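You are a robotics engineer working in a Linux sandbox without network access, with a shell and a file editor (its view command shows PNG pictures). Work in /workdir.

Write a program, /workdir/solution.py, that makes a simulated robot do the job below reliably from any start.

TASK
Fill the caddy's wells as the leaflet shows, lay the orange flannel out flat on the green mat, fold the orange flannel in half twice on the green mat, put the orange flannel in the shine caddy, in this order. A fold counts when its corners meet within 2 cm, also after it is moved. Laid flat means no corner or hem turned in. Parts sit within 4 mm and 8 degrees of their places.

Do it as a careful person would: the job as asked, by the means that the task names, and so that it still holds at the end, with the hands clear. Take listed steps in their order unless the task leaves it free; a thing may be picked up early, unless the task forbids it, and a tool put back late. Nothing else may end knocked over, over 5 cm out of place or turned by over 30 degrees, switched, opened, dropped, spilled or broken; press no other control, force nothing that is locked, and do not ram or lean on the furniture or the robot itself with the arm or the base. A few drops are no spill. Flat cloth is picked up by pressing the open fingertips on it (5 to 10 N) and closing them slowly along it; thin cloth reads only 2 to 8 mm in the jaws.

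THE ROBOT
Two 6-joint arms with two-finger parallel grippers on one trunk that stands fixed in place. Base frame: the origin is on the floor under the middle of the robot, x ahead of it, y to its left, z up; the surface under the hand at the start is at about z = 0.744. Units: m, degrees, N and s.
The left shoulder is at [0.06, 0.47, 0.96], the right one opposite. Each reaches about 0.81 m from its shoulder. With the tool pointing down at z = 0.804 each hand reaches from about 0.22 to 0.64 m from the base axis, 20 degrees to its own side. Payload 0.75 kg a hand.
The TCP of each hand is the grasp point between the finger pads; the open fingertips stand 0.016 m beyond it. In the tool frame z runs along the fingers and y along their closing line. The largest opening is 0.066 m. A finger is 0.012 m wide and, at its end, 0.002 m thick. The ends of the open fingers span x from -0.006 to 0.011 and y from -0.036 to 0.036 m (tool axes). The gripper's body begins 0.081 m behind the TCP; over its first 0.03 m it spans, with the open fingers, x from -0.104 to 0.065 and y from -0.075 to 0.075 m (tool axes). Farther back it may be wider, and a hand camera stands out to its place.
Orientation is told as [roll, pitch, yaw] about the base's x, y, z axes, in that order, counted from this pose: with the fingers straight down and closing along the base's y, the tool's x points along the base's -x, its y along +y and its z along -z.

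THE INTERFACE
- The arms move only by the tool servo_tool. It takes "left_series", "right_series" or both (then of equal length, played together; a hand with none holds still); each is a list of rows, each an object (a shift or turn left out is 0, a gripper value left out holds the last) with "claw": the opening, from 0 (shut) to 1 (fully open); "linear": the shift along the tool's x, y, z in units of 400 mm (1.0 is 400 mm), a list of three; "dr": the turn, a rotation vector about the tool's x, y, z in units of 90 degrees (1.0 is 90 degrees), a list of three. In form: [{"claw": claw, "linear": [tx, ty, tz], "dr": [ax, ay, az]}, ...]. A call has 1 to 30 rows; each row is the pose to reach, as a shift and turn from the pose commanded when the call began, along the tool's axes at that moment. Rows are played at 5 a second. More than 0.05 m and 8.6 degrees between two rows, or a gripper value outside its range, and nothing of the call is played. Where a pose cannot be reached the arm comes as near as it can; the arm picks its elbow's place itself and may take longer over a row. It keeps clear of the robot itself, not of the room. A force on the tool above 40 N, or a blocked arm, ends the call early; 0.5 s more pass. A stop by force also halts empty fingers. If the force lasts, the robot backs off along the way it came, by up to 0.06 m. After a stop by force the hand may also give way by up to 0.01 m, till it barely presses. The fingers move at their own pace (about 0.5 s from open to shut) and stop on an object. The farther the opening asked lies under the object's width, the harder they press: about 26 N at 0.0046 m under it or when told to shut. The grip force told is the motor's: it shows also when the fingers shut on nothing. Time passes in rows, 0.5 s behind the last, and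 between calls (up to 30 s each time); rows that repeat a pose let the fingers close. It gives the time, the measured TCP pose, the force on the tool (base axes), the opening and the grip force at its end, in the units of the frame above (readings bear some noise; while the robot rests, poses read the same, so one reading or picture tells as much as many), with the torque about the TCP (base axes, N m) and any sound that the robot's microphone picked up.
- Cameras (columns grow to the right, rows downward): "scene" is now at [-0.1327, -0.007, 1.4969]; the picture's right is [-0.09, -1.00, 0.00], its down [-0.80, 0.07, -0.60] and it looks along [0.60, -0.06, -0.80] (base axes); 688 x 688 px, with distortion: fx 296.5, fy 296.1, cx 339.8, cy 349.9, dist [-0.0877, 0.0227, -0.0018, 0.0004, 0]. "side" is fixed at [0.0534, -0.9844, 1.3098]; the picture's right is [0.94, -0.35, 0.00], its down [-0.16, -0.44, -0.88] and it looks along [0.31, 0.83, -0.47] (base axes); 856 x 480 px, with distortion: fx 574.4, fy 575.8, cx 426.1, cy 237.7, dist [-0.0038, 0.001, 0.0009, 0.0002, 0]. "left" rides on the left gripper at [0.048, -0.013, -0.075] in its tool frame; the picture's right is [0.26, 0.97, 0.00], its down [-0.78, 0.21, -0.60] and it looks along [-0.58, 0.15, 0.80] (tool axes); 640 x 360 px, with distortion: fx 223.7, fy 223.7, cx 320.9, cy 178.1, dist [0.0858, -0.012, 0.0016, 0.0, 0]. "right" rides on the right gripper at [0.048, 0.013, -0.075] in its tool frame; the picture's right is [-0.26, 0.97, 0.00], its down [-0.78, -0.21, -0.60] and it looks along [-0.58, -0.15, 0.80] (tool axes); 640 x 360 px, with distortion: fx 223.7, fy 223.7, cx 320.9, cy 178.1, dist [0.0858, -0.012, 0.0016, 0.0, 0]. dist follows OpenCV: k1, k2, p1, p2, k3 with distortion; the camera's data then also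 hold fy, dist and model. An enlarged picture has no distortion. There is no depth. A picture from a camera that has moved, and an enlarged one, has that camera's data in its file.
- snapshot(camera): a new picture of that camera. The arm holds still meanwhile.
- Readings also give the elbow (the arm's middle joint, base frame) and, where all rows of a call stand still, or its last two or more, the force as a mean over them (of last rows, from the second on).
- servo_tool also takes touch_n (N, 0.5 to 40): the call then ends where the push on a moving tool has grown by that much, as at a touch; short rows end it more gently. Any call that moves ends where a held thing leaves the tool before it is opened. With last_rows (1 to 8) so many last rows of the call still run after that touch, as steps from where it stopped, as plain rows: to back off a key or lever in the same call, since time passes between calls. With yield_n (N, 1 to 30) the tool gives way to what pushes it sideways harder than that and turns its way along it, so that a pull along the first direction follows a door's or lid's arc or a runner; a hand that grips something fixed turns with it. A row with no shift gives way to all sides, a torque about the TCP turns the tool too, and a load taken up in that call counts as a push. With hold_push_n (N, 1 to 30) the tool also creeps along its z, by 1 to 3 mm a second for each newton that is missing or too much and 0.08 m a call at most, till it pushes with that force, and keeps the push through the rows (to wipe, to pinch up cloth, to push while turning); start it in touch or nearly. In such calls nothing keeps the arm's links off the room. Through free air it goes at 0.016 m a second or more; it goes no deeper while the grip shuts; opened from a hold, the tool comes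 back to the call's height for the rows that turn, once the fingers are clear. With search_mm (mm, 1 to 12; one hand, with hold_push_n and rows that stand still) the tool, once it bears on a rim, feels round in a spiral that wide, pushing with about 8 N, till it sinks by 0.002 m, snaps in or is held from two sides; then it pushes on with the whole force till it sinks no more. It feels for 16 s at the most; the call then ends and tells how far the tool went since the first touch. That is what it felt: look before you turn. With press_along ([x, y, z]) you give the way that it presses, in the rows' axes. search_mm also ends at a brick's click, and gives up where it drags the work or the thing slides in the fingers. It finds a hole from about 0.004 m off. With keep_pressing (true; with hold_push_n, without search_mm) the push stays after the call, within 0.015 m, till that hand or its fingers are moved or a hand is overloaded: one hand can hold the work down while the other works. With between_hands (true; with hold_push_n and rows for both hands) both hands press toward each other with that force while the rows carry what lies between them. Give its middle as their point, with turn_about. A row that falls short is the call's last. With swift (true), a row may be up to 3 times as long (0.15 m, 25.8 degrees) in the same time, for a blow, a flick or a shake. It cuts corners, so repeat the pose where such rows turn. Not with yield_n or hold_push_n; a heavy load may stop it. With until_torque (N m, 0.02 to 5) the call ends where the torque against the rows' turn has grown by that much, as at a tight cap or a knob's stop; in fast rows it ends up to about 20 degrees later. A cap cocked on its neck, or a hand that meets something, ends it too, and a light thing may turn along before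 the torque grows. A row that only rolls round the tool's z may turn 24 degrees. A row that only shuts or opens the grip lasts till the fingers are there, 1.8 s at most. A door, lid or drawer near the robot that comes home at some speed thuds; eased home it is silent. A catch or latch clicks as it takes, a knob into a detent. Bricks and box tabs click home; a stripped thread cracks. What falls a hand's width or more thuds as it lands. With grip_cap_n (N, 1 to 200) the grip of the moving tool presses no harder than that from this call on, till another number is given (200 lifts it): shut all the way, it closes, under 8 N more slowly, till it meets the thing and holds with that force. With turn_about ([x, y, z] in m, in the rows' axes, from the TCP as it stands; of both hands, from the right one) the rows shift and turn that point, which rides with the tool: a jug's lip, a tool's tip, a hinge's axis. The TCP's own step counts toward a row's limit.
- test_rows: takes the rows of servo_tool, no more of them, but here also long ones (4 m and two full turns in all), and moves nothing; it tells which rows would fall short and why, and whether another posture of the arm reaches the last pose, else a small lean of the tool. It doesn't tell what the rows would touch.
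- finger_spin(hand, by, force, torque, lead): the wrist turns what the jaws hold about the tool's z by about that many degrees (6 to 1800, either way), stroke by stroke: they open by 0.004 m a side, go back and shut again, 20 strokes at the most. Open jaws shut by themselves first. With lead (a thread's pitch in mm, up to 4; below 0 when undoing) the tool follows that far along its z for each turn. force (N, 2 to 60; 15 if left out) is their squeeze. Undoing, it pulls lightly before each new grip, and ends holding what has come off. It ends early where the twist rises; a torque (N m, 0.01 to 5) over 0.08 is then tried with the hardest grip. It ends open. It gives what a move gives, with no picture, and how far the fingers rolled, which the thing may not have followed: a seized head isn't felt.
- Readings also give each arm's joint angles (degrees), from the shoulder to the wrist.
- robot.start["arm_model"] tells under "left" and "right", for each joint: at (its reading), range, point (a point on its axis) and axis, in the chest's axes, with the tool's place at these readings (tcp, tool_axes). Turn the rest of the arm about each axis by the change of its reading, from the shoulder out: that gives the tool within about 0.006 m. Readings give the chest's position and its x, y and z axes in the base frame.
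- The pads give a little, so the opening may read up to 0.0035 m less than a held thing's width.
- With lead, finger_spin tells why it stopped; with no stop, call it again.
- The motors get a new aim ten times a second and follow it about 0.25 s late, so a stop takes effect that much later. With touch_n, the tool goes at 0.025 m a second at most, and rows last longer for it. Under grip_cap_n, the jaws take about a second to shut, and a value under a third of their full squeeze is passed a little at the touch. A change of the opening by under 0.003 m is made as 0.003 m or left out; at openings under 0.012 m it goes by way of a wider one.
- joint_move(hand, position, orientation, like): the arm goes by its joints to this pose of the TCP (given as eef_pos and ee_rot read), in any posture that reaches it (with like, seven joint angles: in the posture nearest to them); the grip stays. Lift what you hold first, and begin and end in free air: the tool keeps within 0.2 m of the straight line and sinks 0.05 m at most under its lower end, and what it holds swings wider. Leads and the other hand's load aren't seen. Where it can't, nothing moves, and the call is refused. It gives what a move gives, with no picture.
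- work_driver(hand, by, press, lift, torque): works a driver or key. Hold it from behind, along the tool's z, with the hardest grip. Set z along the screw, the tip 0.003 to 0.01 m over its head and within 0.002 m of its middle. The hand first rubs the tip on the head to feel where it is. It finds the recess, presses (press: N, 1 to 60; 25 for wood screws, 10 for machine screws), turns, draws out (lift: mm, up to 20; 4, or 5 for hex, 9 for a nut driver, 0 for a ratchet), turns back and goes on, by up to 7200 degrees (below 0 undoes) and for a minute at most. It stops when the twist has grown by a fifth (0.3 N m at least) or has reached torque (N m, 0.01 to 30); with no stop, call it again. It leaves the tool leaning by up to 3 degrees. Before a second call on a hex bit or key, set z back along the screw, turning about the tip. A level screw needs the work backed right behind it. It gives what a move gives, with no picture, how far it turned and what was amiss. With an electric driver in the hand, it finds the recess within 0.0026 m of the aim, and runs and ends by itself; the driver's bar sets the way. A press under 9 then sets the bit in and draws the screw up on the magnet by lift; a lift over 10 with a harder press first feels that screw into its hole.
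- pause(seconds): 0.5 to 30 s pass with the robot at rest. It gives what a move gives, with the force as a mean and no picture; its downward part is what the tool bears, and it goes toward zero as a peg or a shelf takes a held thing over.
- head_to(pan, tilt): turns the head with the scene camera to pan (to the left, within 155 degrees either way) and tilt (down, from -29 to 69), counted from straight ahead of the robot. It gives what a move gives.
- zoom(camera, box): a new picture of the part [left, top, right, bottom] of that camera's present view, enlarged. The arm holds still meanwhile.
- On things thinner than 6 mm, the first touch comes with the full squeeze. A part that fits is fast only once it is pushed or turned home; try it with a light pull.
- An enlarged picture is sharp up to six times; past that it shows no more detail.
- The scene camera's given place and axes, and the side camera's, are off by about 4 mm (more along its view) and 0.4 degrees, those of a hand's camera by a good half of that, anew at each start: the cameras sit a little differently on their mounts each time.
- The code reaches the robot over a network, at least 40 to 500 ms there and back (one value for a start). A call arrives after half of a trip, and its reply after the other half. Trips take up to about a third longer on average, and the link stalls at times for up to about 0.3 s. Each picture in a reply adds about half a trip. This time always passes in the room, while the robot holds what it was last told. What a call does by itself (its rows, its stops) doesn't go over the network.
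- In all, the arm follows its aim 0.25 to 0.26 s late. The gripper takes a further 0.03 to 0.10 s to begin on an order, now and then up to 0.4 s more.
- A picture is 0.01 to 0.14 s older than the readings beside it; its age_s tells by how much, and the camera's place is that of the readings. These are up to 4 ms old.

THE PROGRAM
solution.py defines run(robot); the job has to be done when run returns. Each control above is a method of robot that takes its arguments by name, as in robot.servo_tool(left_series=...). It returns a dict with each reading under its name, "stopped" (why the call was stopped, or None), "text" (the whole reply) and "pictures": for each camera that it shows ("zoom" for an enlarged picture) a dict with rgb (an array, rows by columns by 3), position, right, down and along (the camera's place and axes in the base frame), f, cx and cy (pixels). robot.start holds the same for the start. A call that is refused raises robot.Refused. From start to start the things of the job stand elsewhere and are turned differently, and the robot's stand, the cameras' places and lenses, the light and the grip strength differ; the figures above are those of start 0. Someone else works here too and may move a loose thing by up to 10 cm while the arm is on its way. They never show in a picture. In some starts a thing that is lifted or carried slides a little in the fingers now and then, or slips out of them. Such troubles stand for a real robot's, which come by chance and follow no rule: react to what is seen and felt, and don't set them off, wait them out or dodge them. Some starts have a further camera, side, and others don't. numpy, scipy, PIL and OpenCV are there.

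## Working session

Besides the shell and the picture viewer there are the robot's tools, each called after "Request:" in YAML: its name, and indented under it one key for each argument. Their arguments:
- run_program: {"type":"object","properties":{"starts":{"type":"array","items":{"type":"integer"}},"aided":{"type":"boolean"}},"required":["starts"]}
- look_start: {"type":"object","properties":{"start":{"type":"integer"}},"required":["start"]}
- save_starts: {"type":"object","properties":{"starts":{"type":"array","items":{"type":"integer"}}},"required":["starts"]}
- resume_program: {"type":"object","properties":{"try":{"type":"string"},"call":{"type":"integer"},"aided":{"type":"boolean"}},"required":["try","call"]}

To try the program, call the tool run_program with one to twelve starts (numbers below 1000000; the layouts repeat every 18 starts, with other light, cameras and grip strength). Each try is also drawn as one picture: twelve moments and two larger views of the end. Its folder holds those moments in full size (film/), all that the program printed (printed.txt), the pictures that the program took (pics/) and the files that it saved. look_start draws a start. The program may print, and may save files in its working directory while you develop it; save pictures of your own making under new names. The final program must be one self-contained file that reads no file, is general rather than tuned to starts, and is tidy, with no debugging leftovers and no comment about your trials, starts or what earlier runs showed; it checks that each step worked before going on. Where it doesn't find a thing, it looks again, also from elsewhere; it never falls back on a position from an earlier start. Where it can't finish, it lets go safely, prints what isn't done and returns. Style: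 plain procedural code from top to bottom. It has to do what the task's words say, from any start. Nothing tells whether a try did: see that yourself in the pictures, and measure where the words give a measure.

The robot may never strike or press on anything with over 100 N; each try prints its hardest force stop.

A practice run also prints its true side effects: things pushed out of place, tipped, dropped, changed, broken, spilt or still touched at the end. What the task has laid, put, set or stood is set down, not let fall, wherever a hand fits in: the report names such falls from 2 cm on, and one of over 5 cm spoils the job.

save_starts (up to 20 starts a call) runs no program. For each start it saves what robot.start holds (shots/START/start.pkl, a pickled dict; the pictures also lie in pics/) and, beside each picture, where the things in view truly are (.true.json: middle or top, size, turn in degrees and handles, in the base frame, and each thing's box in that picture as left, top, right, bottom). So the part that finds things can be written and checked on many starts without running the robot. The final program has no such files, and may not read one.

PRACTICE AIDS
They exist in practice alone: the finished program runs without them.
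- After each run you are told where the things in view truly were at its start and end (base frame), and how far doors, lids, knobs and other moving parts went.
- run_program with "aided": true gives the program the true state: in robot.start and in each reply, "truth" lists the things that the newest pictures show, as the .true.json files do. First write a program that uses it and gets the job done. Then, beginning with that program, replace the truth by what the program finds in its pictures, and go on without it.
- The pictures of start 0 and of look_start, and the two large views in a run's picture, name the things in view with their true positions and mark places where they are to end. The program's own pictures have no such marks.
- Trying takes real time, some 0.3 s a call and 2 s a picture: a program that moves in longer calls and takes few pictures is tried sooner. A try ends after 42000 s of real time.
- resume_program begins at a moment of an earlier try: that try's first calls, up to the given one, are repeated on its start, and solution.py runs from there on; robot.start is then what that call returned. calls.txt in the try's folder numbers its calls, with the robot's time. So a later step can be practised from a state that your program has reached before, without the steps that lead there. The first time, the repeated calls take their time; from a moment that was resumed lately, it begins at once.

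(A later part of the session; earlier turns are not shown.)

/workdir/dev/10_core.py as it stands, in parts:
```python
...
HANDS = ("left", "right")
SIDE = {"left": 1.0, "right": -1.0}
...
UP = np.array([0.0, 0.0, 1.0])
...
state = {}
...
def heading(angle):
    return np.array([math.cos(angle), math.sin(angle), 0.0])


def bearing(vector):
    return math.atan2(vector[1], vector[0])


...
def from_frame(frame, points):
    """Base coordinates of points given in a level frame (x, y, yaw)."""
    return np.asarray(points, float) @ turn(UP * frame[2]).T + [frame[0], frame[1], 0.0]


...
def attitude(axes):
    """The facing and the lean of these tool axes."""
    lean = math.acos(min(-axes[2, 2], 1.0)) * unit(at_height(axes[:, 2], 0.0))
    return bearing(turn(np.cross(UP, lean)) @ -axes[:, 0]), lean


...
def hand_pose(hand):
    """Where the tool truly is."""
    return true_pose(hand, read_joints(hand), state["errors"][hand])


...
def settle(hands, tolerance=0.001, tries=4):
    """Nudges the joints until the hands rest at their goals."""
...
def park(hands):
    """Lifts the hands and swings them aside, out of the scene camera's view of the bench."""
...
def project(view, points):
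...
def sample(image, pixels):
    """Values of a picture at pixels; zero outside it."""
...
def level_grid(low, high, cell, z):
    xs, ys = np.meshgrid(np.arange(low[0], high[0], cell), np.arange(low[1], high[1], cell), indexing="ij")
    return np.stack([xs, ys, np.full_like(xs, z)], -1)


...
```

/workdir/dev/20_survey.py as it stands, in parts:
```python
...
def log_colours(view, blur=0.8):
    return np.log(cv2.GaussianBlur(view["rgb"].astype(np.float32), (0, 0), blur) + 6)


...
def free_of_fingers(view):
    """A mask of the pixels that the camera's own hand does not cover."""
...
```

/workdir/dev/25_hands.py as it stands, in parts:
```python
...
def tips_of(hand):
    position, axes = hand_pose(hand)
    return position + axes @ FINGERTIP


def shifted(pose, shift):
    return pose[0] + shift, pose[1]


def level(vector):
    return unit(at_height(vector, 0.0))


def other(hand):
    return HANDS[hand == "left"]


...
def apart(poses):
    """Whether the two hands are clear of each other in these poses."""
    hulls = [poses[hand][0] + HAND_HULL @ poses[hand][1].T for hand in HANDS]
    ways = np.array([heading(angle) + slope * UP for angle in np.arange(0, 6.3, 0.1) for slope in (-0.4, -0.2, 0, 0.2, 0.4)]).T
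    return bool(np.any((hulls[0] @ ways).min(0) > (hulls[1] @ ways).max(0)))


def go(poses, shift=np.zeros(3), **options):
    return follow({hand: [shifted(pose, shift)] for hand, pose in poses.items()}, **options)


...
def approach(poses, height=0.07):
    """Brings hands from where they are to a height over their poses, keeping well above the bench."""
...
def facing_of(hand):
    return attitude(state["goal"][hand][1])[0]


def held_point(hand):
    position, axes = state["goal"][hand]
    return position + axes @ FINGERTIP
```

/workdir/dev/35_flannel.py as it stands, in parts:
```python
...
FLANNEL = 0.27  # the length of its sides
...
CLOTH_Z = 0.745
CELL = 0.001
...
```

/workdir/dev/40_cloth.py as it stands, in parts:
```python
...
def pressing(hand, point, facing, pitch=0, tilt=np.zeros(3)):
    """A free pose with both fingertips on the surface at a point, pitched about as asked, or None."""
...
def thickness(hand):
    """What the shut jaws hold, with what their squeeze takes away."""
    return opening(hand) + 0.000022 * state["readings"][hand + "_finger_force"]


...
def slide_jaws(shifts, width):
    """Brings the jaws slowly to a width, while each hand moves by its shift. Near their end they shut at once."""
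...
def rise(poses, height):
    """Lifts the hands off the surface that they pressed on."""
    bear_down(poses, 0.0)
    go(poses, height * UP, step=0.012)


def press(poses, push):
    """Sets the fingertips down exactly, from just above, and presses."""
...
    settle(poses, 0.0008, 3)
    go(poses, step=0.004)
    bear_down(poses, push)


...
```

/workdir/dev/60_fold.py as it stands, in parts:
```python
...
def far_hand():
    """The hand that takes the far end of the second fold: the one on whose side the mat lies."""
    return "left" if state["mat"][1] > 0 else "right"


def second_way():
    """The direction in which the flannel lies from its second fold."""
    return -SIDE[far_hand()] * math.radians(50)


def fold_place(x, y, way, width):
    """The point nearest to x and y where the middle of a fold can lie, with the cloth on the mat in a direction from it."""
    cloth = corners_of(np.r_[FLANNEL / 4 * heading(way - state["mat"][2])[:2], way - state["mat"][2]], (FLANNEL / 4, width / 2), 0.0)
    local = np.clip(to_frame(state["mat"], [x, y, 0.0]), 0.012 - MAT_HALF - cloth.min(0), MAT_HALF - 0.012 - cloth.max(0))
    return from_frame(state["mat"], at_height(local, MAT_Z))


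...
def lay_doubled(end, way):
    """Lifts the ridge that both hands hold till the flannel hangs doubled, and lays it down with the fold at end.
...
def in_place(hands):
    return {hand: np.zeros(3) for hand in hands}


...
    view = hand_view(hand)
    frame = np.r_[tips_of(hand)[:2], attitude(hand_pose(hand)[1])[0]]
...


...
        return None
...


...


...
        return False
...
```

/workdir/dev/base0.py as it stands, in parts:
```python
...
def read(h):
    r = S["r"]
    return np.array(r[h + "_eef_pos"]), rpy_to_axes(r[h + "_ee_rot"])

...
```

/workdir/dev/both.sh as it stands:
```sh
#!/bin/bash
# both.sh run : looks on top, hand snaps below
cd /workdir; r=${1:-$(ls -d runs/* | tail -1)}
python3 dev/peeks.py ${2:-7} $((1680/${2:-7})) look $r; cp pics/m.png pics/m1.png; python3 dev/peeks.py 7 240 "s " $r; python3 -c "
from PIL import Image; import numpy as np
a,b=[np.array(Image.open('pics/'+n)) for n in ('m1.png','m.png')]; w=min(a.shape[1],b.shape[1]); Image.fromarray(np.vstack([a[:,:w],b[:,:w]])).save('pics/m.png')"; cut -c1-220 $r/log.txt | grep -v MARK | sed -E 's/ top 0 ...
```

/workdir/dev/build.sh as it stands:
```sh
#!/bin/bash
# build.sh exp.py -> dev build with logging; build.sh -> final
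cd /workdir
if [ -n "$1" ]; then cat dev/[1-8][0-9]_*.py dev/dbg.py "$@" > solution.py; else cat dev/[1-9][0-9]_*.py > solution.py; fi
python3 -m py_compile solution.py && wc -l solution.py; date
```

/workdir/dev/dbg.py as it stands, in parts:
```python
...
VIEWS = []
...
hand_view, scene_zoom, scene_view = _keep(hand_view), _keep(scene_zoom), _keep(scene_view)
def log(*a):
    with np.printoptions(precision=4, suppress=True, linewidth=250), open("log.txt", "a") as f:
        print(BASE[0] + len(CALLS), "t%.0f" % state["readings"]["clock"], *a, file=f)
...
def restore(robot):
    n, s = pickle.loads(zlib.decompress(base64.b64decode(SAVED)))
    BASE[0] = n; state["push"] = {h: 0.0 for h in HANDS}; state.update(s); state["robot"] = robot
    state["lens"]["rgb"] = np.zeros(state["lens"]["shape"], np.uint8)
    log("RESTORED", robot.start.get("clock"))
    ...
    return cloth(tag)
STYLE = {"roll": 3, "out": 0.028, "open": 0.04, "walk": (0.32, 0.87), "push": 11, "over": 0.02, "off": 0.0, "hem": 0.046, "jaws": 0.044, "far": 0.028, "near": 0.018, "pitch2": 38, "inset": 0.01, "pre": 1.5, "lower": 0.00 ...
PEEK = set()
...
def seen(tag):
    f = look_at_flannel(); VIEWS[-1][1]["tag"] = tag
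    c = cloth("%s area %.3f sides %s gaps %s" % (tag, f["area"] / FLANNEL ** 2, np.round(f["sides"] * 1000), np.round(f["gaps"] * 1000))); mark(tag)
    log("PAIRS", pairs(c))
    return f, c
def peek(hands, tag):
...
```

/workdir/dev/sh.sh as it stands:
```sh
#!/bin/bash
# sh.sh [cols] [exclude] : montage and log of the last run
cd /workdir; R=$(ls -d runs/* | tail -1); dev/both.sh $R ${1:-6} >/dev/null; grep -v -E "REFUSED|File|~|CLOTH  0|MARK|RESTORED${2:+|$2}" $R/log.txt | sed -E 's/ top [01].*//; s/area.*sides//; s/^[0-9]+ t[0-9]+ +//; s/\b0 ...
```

View /workdir/pics/m.png

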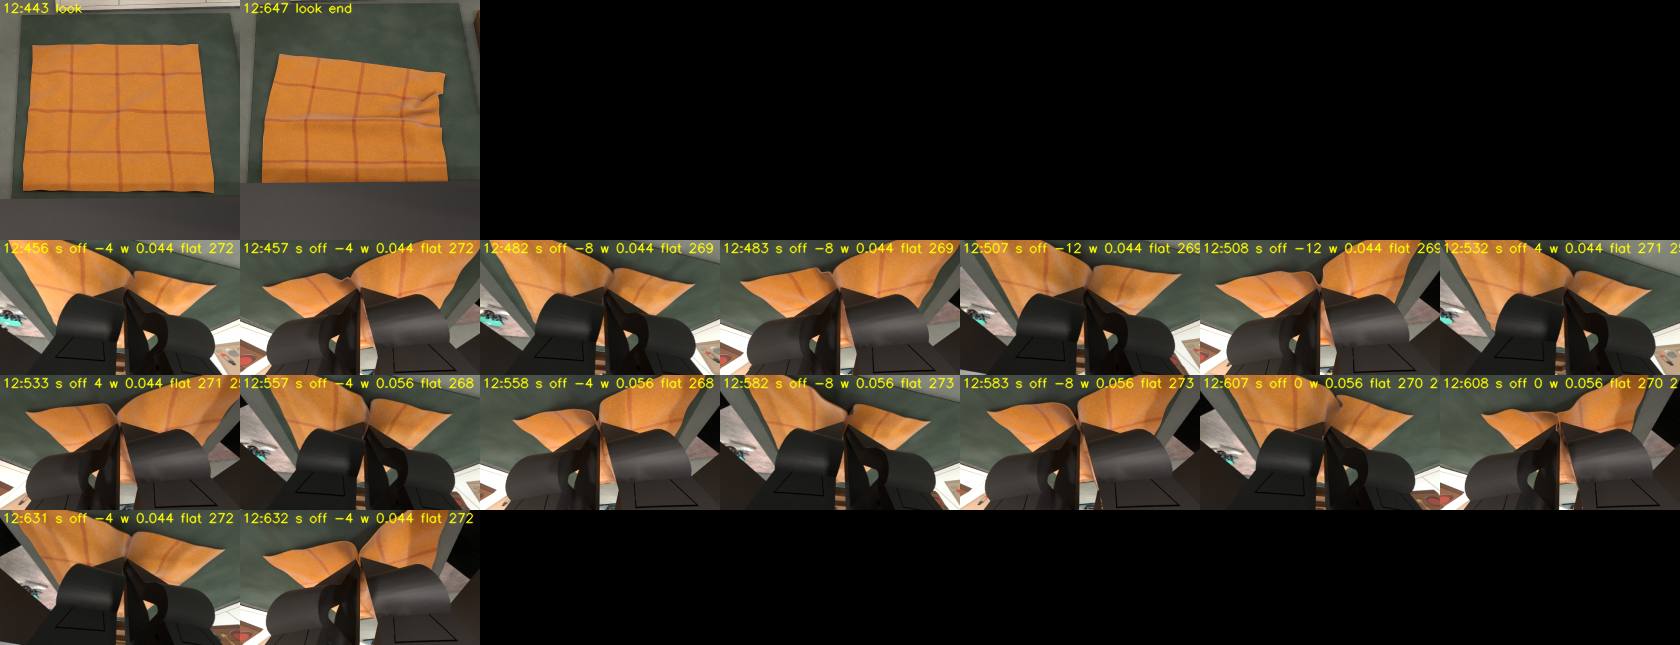

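```bash
cd /workdir && python3 - <<'E'
s=open('dev/40_cloth.py').read()
s=s.replace('''    go(poses, 0.008 * UP, step=0.008)
    settle(poses, 0.0008, 3)
''','''    go(poses, 0.004 * UP, step=0.007)
    settle(poses, 0.0008, 3)
''')
open('dev/40_cloth.py','w').write(s)
s=open('dev/60_fold.py').read()
s=s[:s.index('def hems_beside')]+'''def under_hand(hand, low, high):
    """Colours, mask of the flannel and mask of what shows, on a map of the mat along and to the left of a hand's jaws."""
    view = hand_view(hand)
    frame = np.r_[tips_of(hand)[:2], attitude(hand_pose(hand)[1])[0]]
    pixels = project(view, from_frame(frame, level_grid(low, high, CELL, CLOTH_Z + 0.003)))
    colours, shown = sample(log_colours(view, 0.6), pixels), sample(free_of_fingers(view), pixels) > 0.99
    return colours, shown & (colours[..., 0] - colours[..., 2] > 0.6), shown


def middle_stripe(hand):
    """The point of the stripe that runs between the open jaws of a hovering hand, or None."""
    colours, cloth, _ = under_hand(hand, (-0.015, -0.04), (0.02, 0.0405))
    redness = ((colours @ [0.61, -1.0, 0.39]) * cloth).sum(0) / np.maximum(cloth.sum(0), 1)
    shown = np.flatnonzero(cloth.sum(0) > 8)
    if len(shown) < 30:
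        return None
    redness = gaussian_filter1d(np.interp(np.arange(81), shown, redness[shown] - np.median(redness[shown])), 2)[24:57]
    left = heading(facing_of(hand) + math.pi / 2)
    log("STRIPE", hand, redness.argmax() - 16, "%.3f" % redness.max())
    return tips_of(hand) + (redness.argmax() - 16) * CELL * left if redness.max() > 0.05 else None


def lopsided(hand, low, high):
    """How much farther the flannel reaches to the left than to the right of a hand that has lifted a ridge a little."""
    _, cloth, shown = under_hand(hand, (low, -0.16), (high, 0.1605))
    reaches = []
    for side in (slice(160, None), slice(160, None, -1)):
        ends = [np.flatnonzero(row)[-1] if row.any() else 0 for row in cloth[:, side]]
        ends = [end for end, row in zip(ends, shown[:, side]) if 60 < end < 157 and row[end + 3]]
        reaches.append(np.median(ends) * CELL if len(ends) > 3 else math.nan)
    log("LOPSIDED", hand, np.array(reaches) * 1000, "t %.1f" % (1000 * thickness(hand)))
    return reaches[0] - reaches[1]


def pinch_midline(poses, push, doubled=()):
    """Raises a ridge along the middle stripe. If that doesn't give equal halves, smooths it out again and gives False."""
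    go(poses, 0.02 * UP, step=0.015, jaws=STYLE["jaws"])
    points = {hand: middle_stripe(hand) for hand in HANDS}
    if any(point is None for point in points.values()):
        return False
    for hand, point in points.items():
        left = heading(facing_of(hand) + math.pi / 2)
        poses[hand] = shifted(poses[hand], (point - held_point(hand)) @ left * left)
    press(poses, push)
    peek(poses, "push")
    slide_jaws(in_place(HANDS), 0.0)
    peek(poses, "shut")
    rise(poses, 0.02)
    for hand in HANDS:
        lopsided(hand, -0.02, 0.03); VIEWS[-1][1]["tag"] = "s up " + hand
    cloth("up")
    return True


def first_fold(flannel):
    """Lifts the flat flannel by both ends of its middle line and lays it down doubled, the fold toward the robot."""
    box, way = flannel["box"], state["mat"][2]
    ends = {"left": (box[0] + box[1]) / 2, "right": (box[2] + box[3]) / 2}
    across = level(ends["left"] - ends["right"])
    poses = {hand: pressing(hand, ends[hand] - 0.022 * SIDE[hand] * across, bearing(-SIDE[hand] * across), 10)
             for hand in HANDS}
    approach(poses)
    return pinch_midline(poses, 8.0) and lay_doubled(fold_place(0.33, 0.05 * SIDE[far_hand()], way, FLANNEL), way)


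def second_fold(flannel):
    """Raises a ridge of both layers across the doubled flannel, lifts it by both ends and lays it down."""
    box, far, near = flannel["box"], far_hand(), other(far_hand())
    closed, hems = (box[1] + box[2]) / 2, (box[0] + box[3]) / 2
    ahead = level(hems - closed)
    poses = {far: pressing(far, hems - STYLE["far"] * ahead, bearing(ahead)),
             near: pressing(near, closed + STYLE["near"] * ahead, bearing(ahead), STYLE["pitch2"])}
    log("APART", apart(poses))
    approach({far: poses[far], near: shifted(poses[near], -0.03 * ahead)})
    return (pinch_midline(poses, STYLE["push"])
            and lay_doubled(fold_place(0.35, 0.05 * SIDE[far], second_way(), FLANNEL / 2), second_way()))
'''
open('dev/60_fold.py','w').write(s)
s=open('dev/dbg.py').read()
s=s.replace('"jaws": 0.05,','"jaws": 0.044, "far": 0.028, "near": 0.018, "pitch2": 38,')
open('dev/dbg.py','w').write(s)
E
cat > dev/e22.py <<'E'

@guarded
def run(robot):
    restore(robot)
    f, c = seen("look")
    PEEK.update(["hang", "laid"])
    assert first_fold(f); park(HANDS)
    f, c = seen("look fold1")
    assert second_fold(f); park(HANDS)
    f, c = seen("look fold2")
E
dev/build.sh dev/_flat12.py dev/e22.py
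```

```text
2057 solution.py
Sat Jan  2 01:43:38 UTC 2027
```

Request:
resume_program:
  try: "034_start12"
  call: 388
  aided: true

```text
start 12: the program ran to its end; ended at 792 s after 53 calls; force stops 0; side effects: none; picture: runs/058_start12/film.png
truly, at the start (base frame, m): wax tin middle [0.24, 0.217, 0.753], turned 143.0 degrees; dauber middle [0.265, 0.424, 0.779], turned 169.0 degrees; cream jar middle [0.317, 0.267, 0.764], turned -90.0 degrees; edge dye bottle middle [0.333, 0.174, 0.777], turned -100.0 degrees; orange flannel middle [0.496, 0.279, 0.756], its own corners [[0.525, 0.268, 0.741], [0.498, 0.177, 0.741], [0.547, 0.194, 0.744], [0.43, 0.31, 0.741]], 29% lying open; green mat top [0.395, -0.085, 0.744], turned -90.0 degrees; caddy top [0.425, -0.41, 0.746], turned -90.0 degrees; steel shank middle [0.33, 0.523, 0.76], turned 0.0 degrees; heel dowel middle [0.423, 0.525, 0.769], turned 0.0 degrees; heel dowel middle [0.468, 0.525, 0.769], turned 0.0 degrees; cork filler middle [0.397, 0.586, 0.76], turned 0.0 degrees; rubber top piece middle [0.294, 0.585, 0.762], turned 0.0 degrees
truly, at the end (base frame, m): wax tin middle [0.28, -0.327, 0.759], turned 19.0 degrees; dauber middle [0.28, -0.39, 0.785], turned 131.0 degrees; cream jar middle [0.279, -0.447, 0.77], turned 111.0 degrees; edge dye bottle middle [0.279, -0.505, 0.783], turned 118.0 degrees; orange flannel middle [0.387, 0.016, 0.755], its own corners [[0.417, 0.146, 0.744], [0.476, 0.0, 0.75], [0.475, -0.013, 0.748], [0.416, 0.093, 0.746]], 30% lying open; green mat top [0.395, -0.085, 0.744], turned -90.0 degrees; caddy top [0.424, -0.41, 0.746], turned -90.0 degrees; rubber top piece middle [0.294, 0.585, 0.762], turned 0.0 degrees; dark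 heel lift middle [0.294, 0.673, 0.761], turned 0.0 degrees; cork filler middle [0.397, 0.586, 0.76], turned 0.0 degrees; dark heel lift middle [0.394, 0.673, 0.761], turned 0.0 degrees; steel shank middle [0.33, 0.523, 0.76], turned 0.0 degrees; heel dowel middle [0.423, 0.525, 0.769], turned 0.0 degrees; parts board middle [0.395, 0.665, 0.756], turned -90.0 degrees; leather sole middle [0.395, 0.773, 0.768], turned 0.0 degrees; heel dowel middle [0.468, 0.525, 0.769], turned 0.0 degrees
```

```bash
cd /workdir && dev/sh.sh 7 "  laid"
```

```text
CLOTH look [272. 273. 277. 273.] gaps [1. 3. 1. 0.] .98 [[.233, .078, .747], [.505, .074, .746], [.502, -.201, .747], [.227, -.193, .745]]
PAIRS [271. 272. 275. 275. 385. 388.]
STRIPE left 3 .114
STRIPE right -1 .112
push left [.3693 .0594 .7483] miss [1.2 1.1 .3] lean 10 Fz 10.4 w .0423 1.3
push right [ .3668 -.1696 .7486] miss [2.3 2.6 .5] lean 10 Fz 10.6 w .0423 .0
shut left [.3697 .0603 .7483] miss [1.6 1.9 .3] lean 10 Fz 11.4 w .0087 31.9
shut right [ .3665 -.1705 .7481] miss [2. 1.7 .1] lean 10 Fz 11.2 w .0054 7.5
LOPSIDED left [105. 120.] t 9.4
LOPSIDED right [119. 105.] t 2.7
CLOTH up .83 [[.254, .076, .747], [.484, .071, .745], [.472, -.206, .747], [.249, -.196, .745]]
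CLOTH hang .12 [[.567, .08, .773], [.593, .065, .789], [.555, -.201, .81], [.554, -.185, .776]]
CLOTH laid .49 [[.462, .078, .748], [.452, .07, .75], [.426, -.204, .749], [.451, -.195, .748]]
CLOTH look fold1 [282. 136. 279. 137.] gaps [1. 0. 3. 9.] .51 [[.462, .078, .748], [.452, .07, .75], [.426, -.203, .749], [.451, -.195, .748]]
PAIRS [ 13. 26. 265. 273. 274. 283.]
APART True
STRIPE left -2 .062
STRIPE right -6 .090
push right [ .4293 -.0614 .7481] miss [-.3 .8 .6] lean 0 Fz 12.7 w .0445 .1
push left [ .3383 -.0546 .7498] miss [-.2 -0. .7] lean 38 Fz 15.3 w .0435 .1
STOPPED servo_tool stopped in row 6 (right hand): the held thing left the tool; the commanded pose is now the measured one
shut right [ .429 -.06 .7489] miss [.2 .9 .3] lean 0 Fz .2 w .0027 7.7
shut left [ .338 -.0542 .7501] miss [-.1 -0. .1] lean 36 Fz -.5 w .0022 6.1
LOPSIDED left [131. 116.] t 2.4
LOPSIDED right [101. 129.] t 2.9
CLOTH up .46 [[.45, .075, .748], [.447, .05, .749], [.439, -.18, .748], [.447, -.193, .748]]
CLOTH hang .16 [[.432, .176, .741], [.571, .114, .812], [.538, .07, .797], [.444, .116, .741]]
CLOTH laid .29 [[.416, .145, .744], [.476, -.001, .749], [.475, -.013, .747], [.416, .093, .746]]
CLOTH look fold2 [149. 167. 183. 155.] gaps [ 9. 10. 8. 30.] .3 [[.417, .146, .744], [.476, .0, .75], [.475, -.013, .748], [.416, .093, .746]]
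PAIRS [ 13. 53. 111. 121. 158. 169.]
```

View /workdir/pics/m.png

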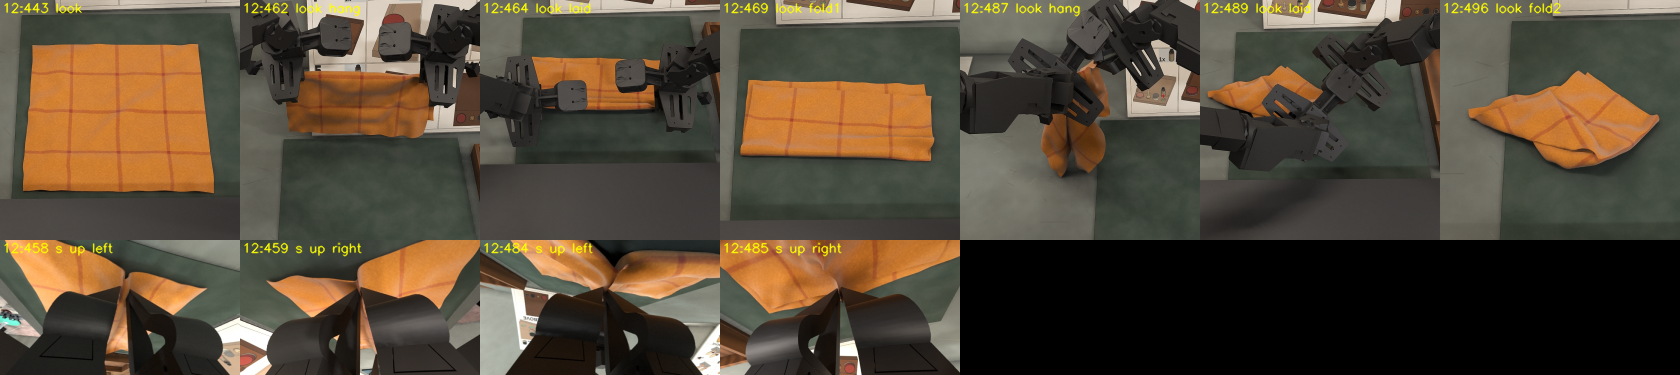

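```bash
cd /workdir && ls dev && wc -l dev/[1-9][0-9]_*.py && cat dev/40_*.py && cat dev/60_fold.py
```

```text
10_core.py
20_survey.py
25_hands.py
30_parts.py
35_flannel.py
40_cloth.py
50_flatten.py
60_fold.py
__pycache__
_cache.py
_dbl12.py
_flat12.py
_state.py
_v.py
base0.py
both.sh
build.sh
cache.py
calls.py
cl.sh
corners.py
crops.py
dbg.py
dry.py
e1.py
e10.py
e11.py
e12.py
e13.py
e14.py
e15.py
e16.py
e17.py
e18.py
e19.py
e2.py
e20.py
e21.py
e22.py
e23.py
e24.py
e25.py
e26.py
e27.py
e28.py
e29.py
e3.py
e30.py
e4.py
e5.py
e6.py
e7.py
e8.py
e9.py
ex.py
fl.sh
lg.sh
load.py
mont.py
obs1.pkl
old_cloth.py
old_flatten.py
old_fold.py
old_fold2.py
old_fold3.py
old_fold4.py
old_fold5.py
old_parts.py
old_parts2.py
peeks.py
resume.py
seq.py
sh.sh
shape.py
sim.py
t1.py
t10.py
t11.py
t12.py
t13.py
t14.py
t15.py
t16.py
t17.py
t18.py
t19.py
t2.py
t20.py
t21.py
t22.py
t23.py
t24.py
t25.py
t26.py
t27.py
t28.py
t29.py
t3.py
t30.py
t31.py
t32.py
t33.py
t34.py
t4.py
t40.py
t5.py
t6.py
t7.py
t8.py
t9.py
tips.py
util.py
  449 dev/10_core.py
  368 dev/20_survey.py
  122 dev/25_hands.py
  434 dev/30_parts.py
  135 dev/35_flannel.py
   85 dev/40_cloth.py
  212 dev/50_flatten.py
  145 dev/60_fold.py
 1950 total


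# ---------------------------------------------------------------- handling cloth


def pressing(hand, point, facing, pitch=0, tilt=np.zeros(3)):
    """A free pose with both fingertips on the surface at a point, pitched about as asked, or None."""
    for lean in sorted(range(-44, 45, 2), key=lambda lean: abs(lean - pitch)):
        heel = 0.0035 + 0.003 * abs(math.sin(math.radians(lean)))
        pose = leaning(hand, surface_at(point) + heel * UP, facing, heading(facing), [lean], tilt)
        if pose is not None:
            return pose
    return None


def thickness(hand):
    """What the shut jaws hold, with what their squeeze takes away."""
    return opening(hand) + 0.000022 * state["readings"][hand + "_finger_force"]


def holding(hands):
    return all(opening(hand) > 0.001 for hand in hands)


def bear_down(hands, push):
    """Has the motors press the fingertips straight down with a force, where they stand."""
    aims = {}
    for hand in hands:
        q, first = readings_for(hand, *state["goal"][hand]), state["aim"][hand]
        state["push"][hand], state["going"][hand] = push, np.array([0.0, push > 0, 0.0, 0.0, 0.0, 0.0])
        aims[hand] = [blend(hand, first, motor_aim(hand, q, state["going"][hand]), share, False) for share in (0.25, 0.5, 0.75, 1.0)]
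    play(aims)


def slide_jaws(shifts, width):
    """Brings the jaws slowly to a width, while each hand moves by its shift. Near their end they shut at once."""
    first = max(opening(hand) for hand in shifts)
    widths = np.linspace(first, width, math.ceil(abs(width - first) / 0.0045 + 1e-6) + 1)[1:]
    widths = np.repeat(np.r_[widths[:-1][widths[:-1] > 0.012], width], 2)
    shares = (np.convolve(np.r_[first, widths], [0.5, 0.5], "valid") - first) / (width - first)
    follow({hand: [shifted(state["goal"][hand], shift * share) for share in shares] for hand, shift in shifts.items()},
           widths=widths)
    set_jaws({hand: width for hand in shifts})


def rise(poses, height):
    """Lifts the hands off the surface that they pressed on."""
    bear_down(poses, 0.0)
    go(poses, height * UP, step=0.012)


def press(poses, push):
    """Sets the fingertips down exactly, from just above, and presses."""
    go(poses, 0.004 * UP, step=0.007)
    settle(poses, 0.0008, 3)
    go(poses, step=0.004)
    bear_down(poses, push)


def pinch(poses, shifts, width, push=8.0, doubled=()):
    """From above their poses, presses the open fingertips on the cloth, closes them along it and lifts a little.

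    Each hand moves by its shift as the jaws gather the cloth. One that stays empty tries again, more firmly."""
    empty = poses
    for more in (0.0, 3.0):
        go(empty, 0.025 * UP, step=0.02, jaws=width)
        press(empty, push + more)
        peek(empty, "push")
        slide_jaws({hand: shifts[hand] for hand in empty}, 0.0)
        peek(empty, "shut")
        rise(goals(empty), 0.02)
        peek(empty, "up")
        empty = {hand: pose for hand, pose in empty.items() if thickness(hand) < (0.0035 if hand in doubled else 0.0017)}
        if not empty:
            return True
    return False


def unpinch(poses, shifts, width, push):
    """Puts pinched ridges down and smooths them out by opening the jaws along the cloth."""
    press(poses, push)
    peek(poses, "down")
    slide_jaws(shifts, width)
    peek(poses, "opened")
    rise(goals(poses), 0.04)


# ---------------------------------------------------------------- folding

RIDGE_WIDTH = 0.044
STRIPE_GAP = 0.075


def far_hand():
    """The hand that takes the far end of the second fold: the one on whose side the mat lies."""
    return "left" if state["mat"][1] > 0 else "right"


def second_way():
    """The direction in which the flannel lies from its second fold."""
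    return -SIDE[far_hand()] * math.radians(50)


def fold_place(x, y, way, width):
    """The point nearest to x and y where the middle of a fold can lie, with the cloth on the mat in a direction from it."""
    cloth = corners_of(np.r_[FLANNEL / 4 * heading(way - state["mat"][2])[:2], way - state["mat"][2]], (FLANNEL / 4, width / 2), 0.0)
    local = np.clip(to_frame(state["mat"], [x, y, 0.0]), 0.012 - MAT_HALF - cloth.min(0), MAT_HALF - 0.012 - cloth.max(0))
    return from_frame(state["mat"], at_height(local, MAT_Z))


def tilted(hand, point, facing, lean, tilt):
    """A pose with a lean and as much of a further tilt as leaves the wrist bent."""
    for share in np.linspace(1, 0, 11):
        pose = carrying(hand, point, facing, lean + share * tilt)
        joints = np.degrees(readings_for(hand, *pose))
        if abs(joints[3]) < 80 and joints[4] > 18 and abs(joints[5]) < 150:
            break
    return pose


def lay_doubled(end, way):
    """Lifts the ridge that both hands hold till the flannel hangs doubled, and lays it down with the fold at end.

    The hands come toward the robot and tip the hanging halves backward, so that no hem gets turned under."""
    middle, line = (held_point("left") + held_point("right")) / 2, held_point("left") - held_point("right")
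    span, first = np.linalg.norm(line[:2]), bearing(line)
    grips = {hand: attitude(turn(-UP * first) @ state["goal"][hand][1]) for hand in HANDS}
    ahead, last = heading(way), way + math.pi / 2

    def poses_at(point, across, tilt):
        return {hand: tilted(hand, point + SIDE[hand] * span / 2 * heading(across), across + facing,
                             turn(UP * across) @ np.degrees(lean), tilt * heading(across - math.pi / 2))
                for hand, (facing, lean) in grips.items()}

    drag, tilt = STYLE["drag"], STYLE["tilt"]
    start = end + (0.18 + drag) * ahead + 0.155 * UP
    follow_all([poses_at(at_height(middle + share * (start - middle), start[2]), first + share * wrapped(last - first),
                         share * tilt) for share in np.linspace(0, 1, 5)], 0.02)
    peek(HANDS, "hang")
    follow_all([poses_at(end + short * ahead + height * UP, last, tilt) for short, height in
                ((0.1 + drag, 0.11), (0.04 + drag, 0.06), (drag, 0.03), (0.0, 0.012))], 0.016)
    peek(HANDS, "laid")
    held = holding(HANDS)
    set_jaws({hand: 0.02 for hand in HANDS}, 3)
    poses = goals(HANDS)
    follow_all([{hand: shifted(poses[hand], -back * ahead + up * UP) for hand in HANDS}
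                for back, up in ((0.022, 0.012), (0.03, 0.09))], 0.012)
    return held


def in_place(hands):
    return {hand: np.zeros(3) for hand in hands}


def under_hand(hand, low, high):
    """Colours, mask of the flannel and mask of what shows, on a map of the mat along and to the left of a hand's jaws."""
    view = hand_view(hand)
    frame = np.r_[tips_of(hand)[:2], attitude(hand_pose(hand)[1])[0]]
    pixels = project(view, from_frame(frame, level_grid(low, high, CELL, CLOTH_Z + 0.003)))
    colours, shown = sample(log_colours(view, 0.6), pixels), sample(free_of_fingers(view), pixels) > 0.99
    return colours, shown & (colours[..., 0] - colours[..., 2] > 0.6), shown


def middle_stripe(hand):
    """The point of the stripe that runs between the open jaws of a hovering hand, or None."""
    colours, cloth, _ = under_hand(hand, (-0.015, -0.04), (0.02, 0.0405))
    redness = ((colours @ [0.61, -1.0, 0.39]) * cloth).sum(0) / np.maximum(cloth.sum(0), 1)
    shown = np.flatnonzero(cloth.sum(0) > 8)
    if len(shown) < 30:
        return None
    redness = gaussian_filter1d(np.interp(np.arange(81), shown, redness[shown] - np.median(redness[shown])), 2)[24:57]
    left = heading(facing_of(hand) + math.pi / 2)
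    log("STRIPE", hand, redness.argmax() - 16, "%.3f" % redness.max())
    return tips_of(hand) + (redness.argmax() - 16) * CELL * left if redness.max() > 0.05 else None


def lopsided(hand, low, high):
    """How much farther the flannel reaches to the left than to the right of a hand that has lifted a ridge a little."""
    _, cloth, shown = under_hand(hand, (low, -0.16), (high, 0.1605))
    reaches = []
    for side in (slice(160, None), slice(160, None, -1)):
        ends = [np.flatnonzero(row)[-1] if row.any() else 0 for row in cloth[:, side]]
        ends = [end for end, row in zip(ends, shown[:, side]) if 60 < end < 157 and row[end + 3]]
        reaches.append(np.median(ends) * CELL if len(ends) > 3 else math.nan)
    log("LOPSIDED", hand, np.array(reaches) * 1000, "t %.1f" % (1000 * thickness(hand)))
    return reaches[0] - reaches[1]


def pinch_midline(poses, push, doubled=()):
    """Raises a ridge along the middle stripe. If that doesn't give equal halves, smooths it out again and gives False."""
    go(poses, 0.02 * UP, step=0.015, jaws=STYLE["jaws"])
    points = {hand: middle_stripe(hand) for hand in HANDS}
    if any(point is None for point in points.values()):
        return False
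    for hand, point in points.items():
        left = heading(facing_of(hand) + math.pi / 2)
        poses[hand] = shifted(poses[hand], (point - held_point(hand)) @ left * left)
    press(poses, push)
    peek(poses, "push")
    slide_jaws(in_place(HANDS), 0.0)
    peek(poses, "shut")
    rise(poses, 0.02)
    for hand in HANDS:
        lopsided(hand, -0.02, 0.03); VIEWS[-1][1]["tag"] = "s up " + hand
    cloth("up")
    return True


def first_fold(flannel):
    """Lifts the flat flannel by both ends of its middle line and lays it down doubled, the fold toward the robot."""
    box, way = flannel["box"], state["mat"][2]
    ends = {"left": (box[0] + box[1]) / 2, "right": (box[2] + box[3]) / 2}
    across = level(ends["left"] - ends["right"])
    poses = {hand: pressing(hand, ends[hand] - 0.022 * SIDE[hand] * across, bearing(-SIDE[hand] * across), 10)
             for hand in HANDS}
    approach(poses)
    return pinch_midline(poses, 8.0) and lay_doubled(fold_place(0.33, 0.05 * SIDE[far_hand()], way, FLANNEL), way)


def second_fold(flannel):
    """Raises a ridge of both layers across the doubled flannel, lifts it by both ends and lays it down."""
    box, far, near = flannel["box"], far_hand(), other(far_hand())
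    closed, hems = (box[1] + box[2]) / 2, (box[0] + box[3]) / 2
    ahead = level(hems - closed)
    poses = {far: pressing(far, hems - STYLE["far"] * ahead, bearing(ahead)),
             near: pressing(near, closed + STYLE["near"] * ahead, bearing(ahead), STYLE["pitch2"])}
    log("APART", apart(poses))
    approach({far: poses[far], near: shifted(poses[near], -0.03 * ahead)})
    return (pinch_midline(poses, STYLE["push"])
            and lay_doubled(fold_place(0.35, 0.05 * SIDE[far], second_way(), FLANNEL / 2), second_way()))
```

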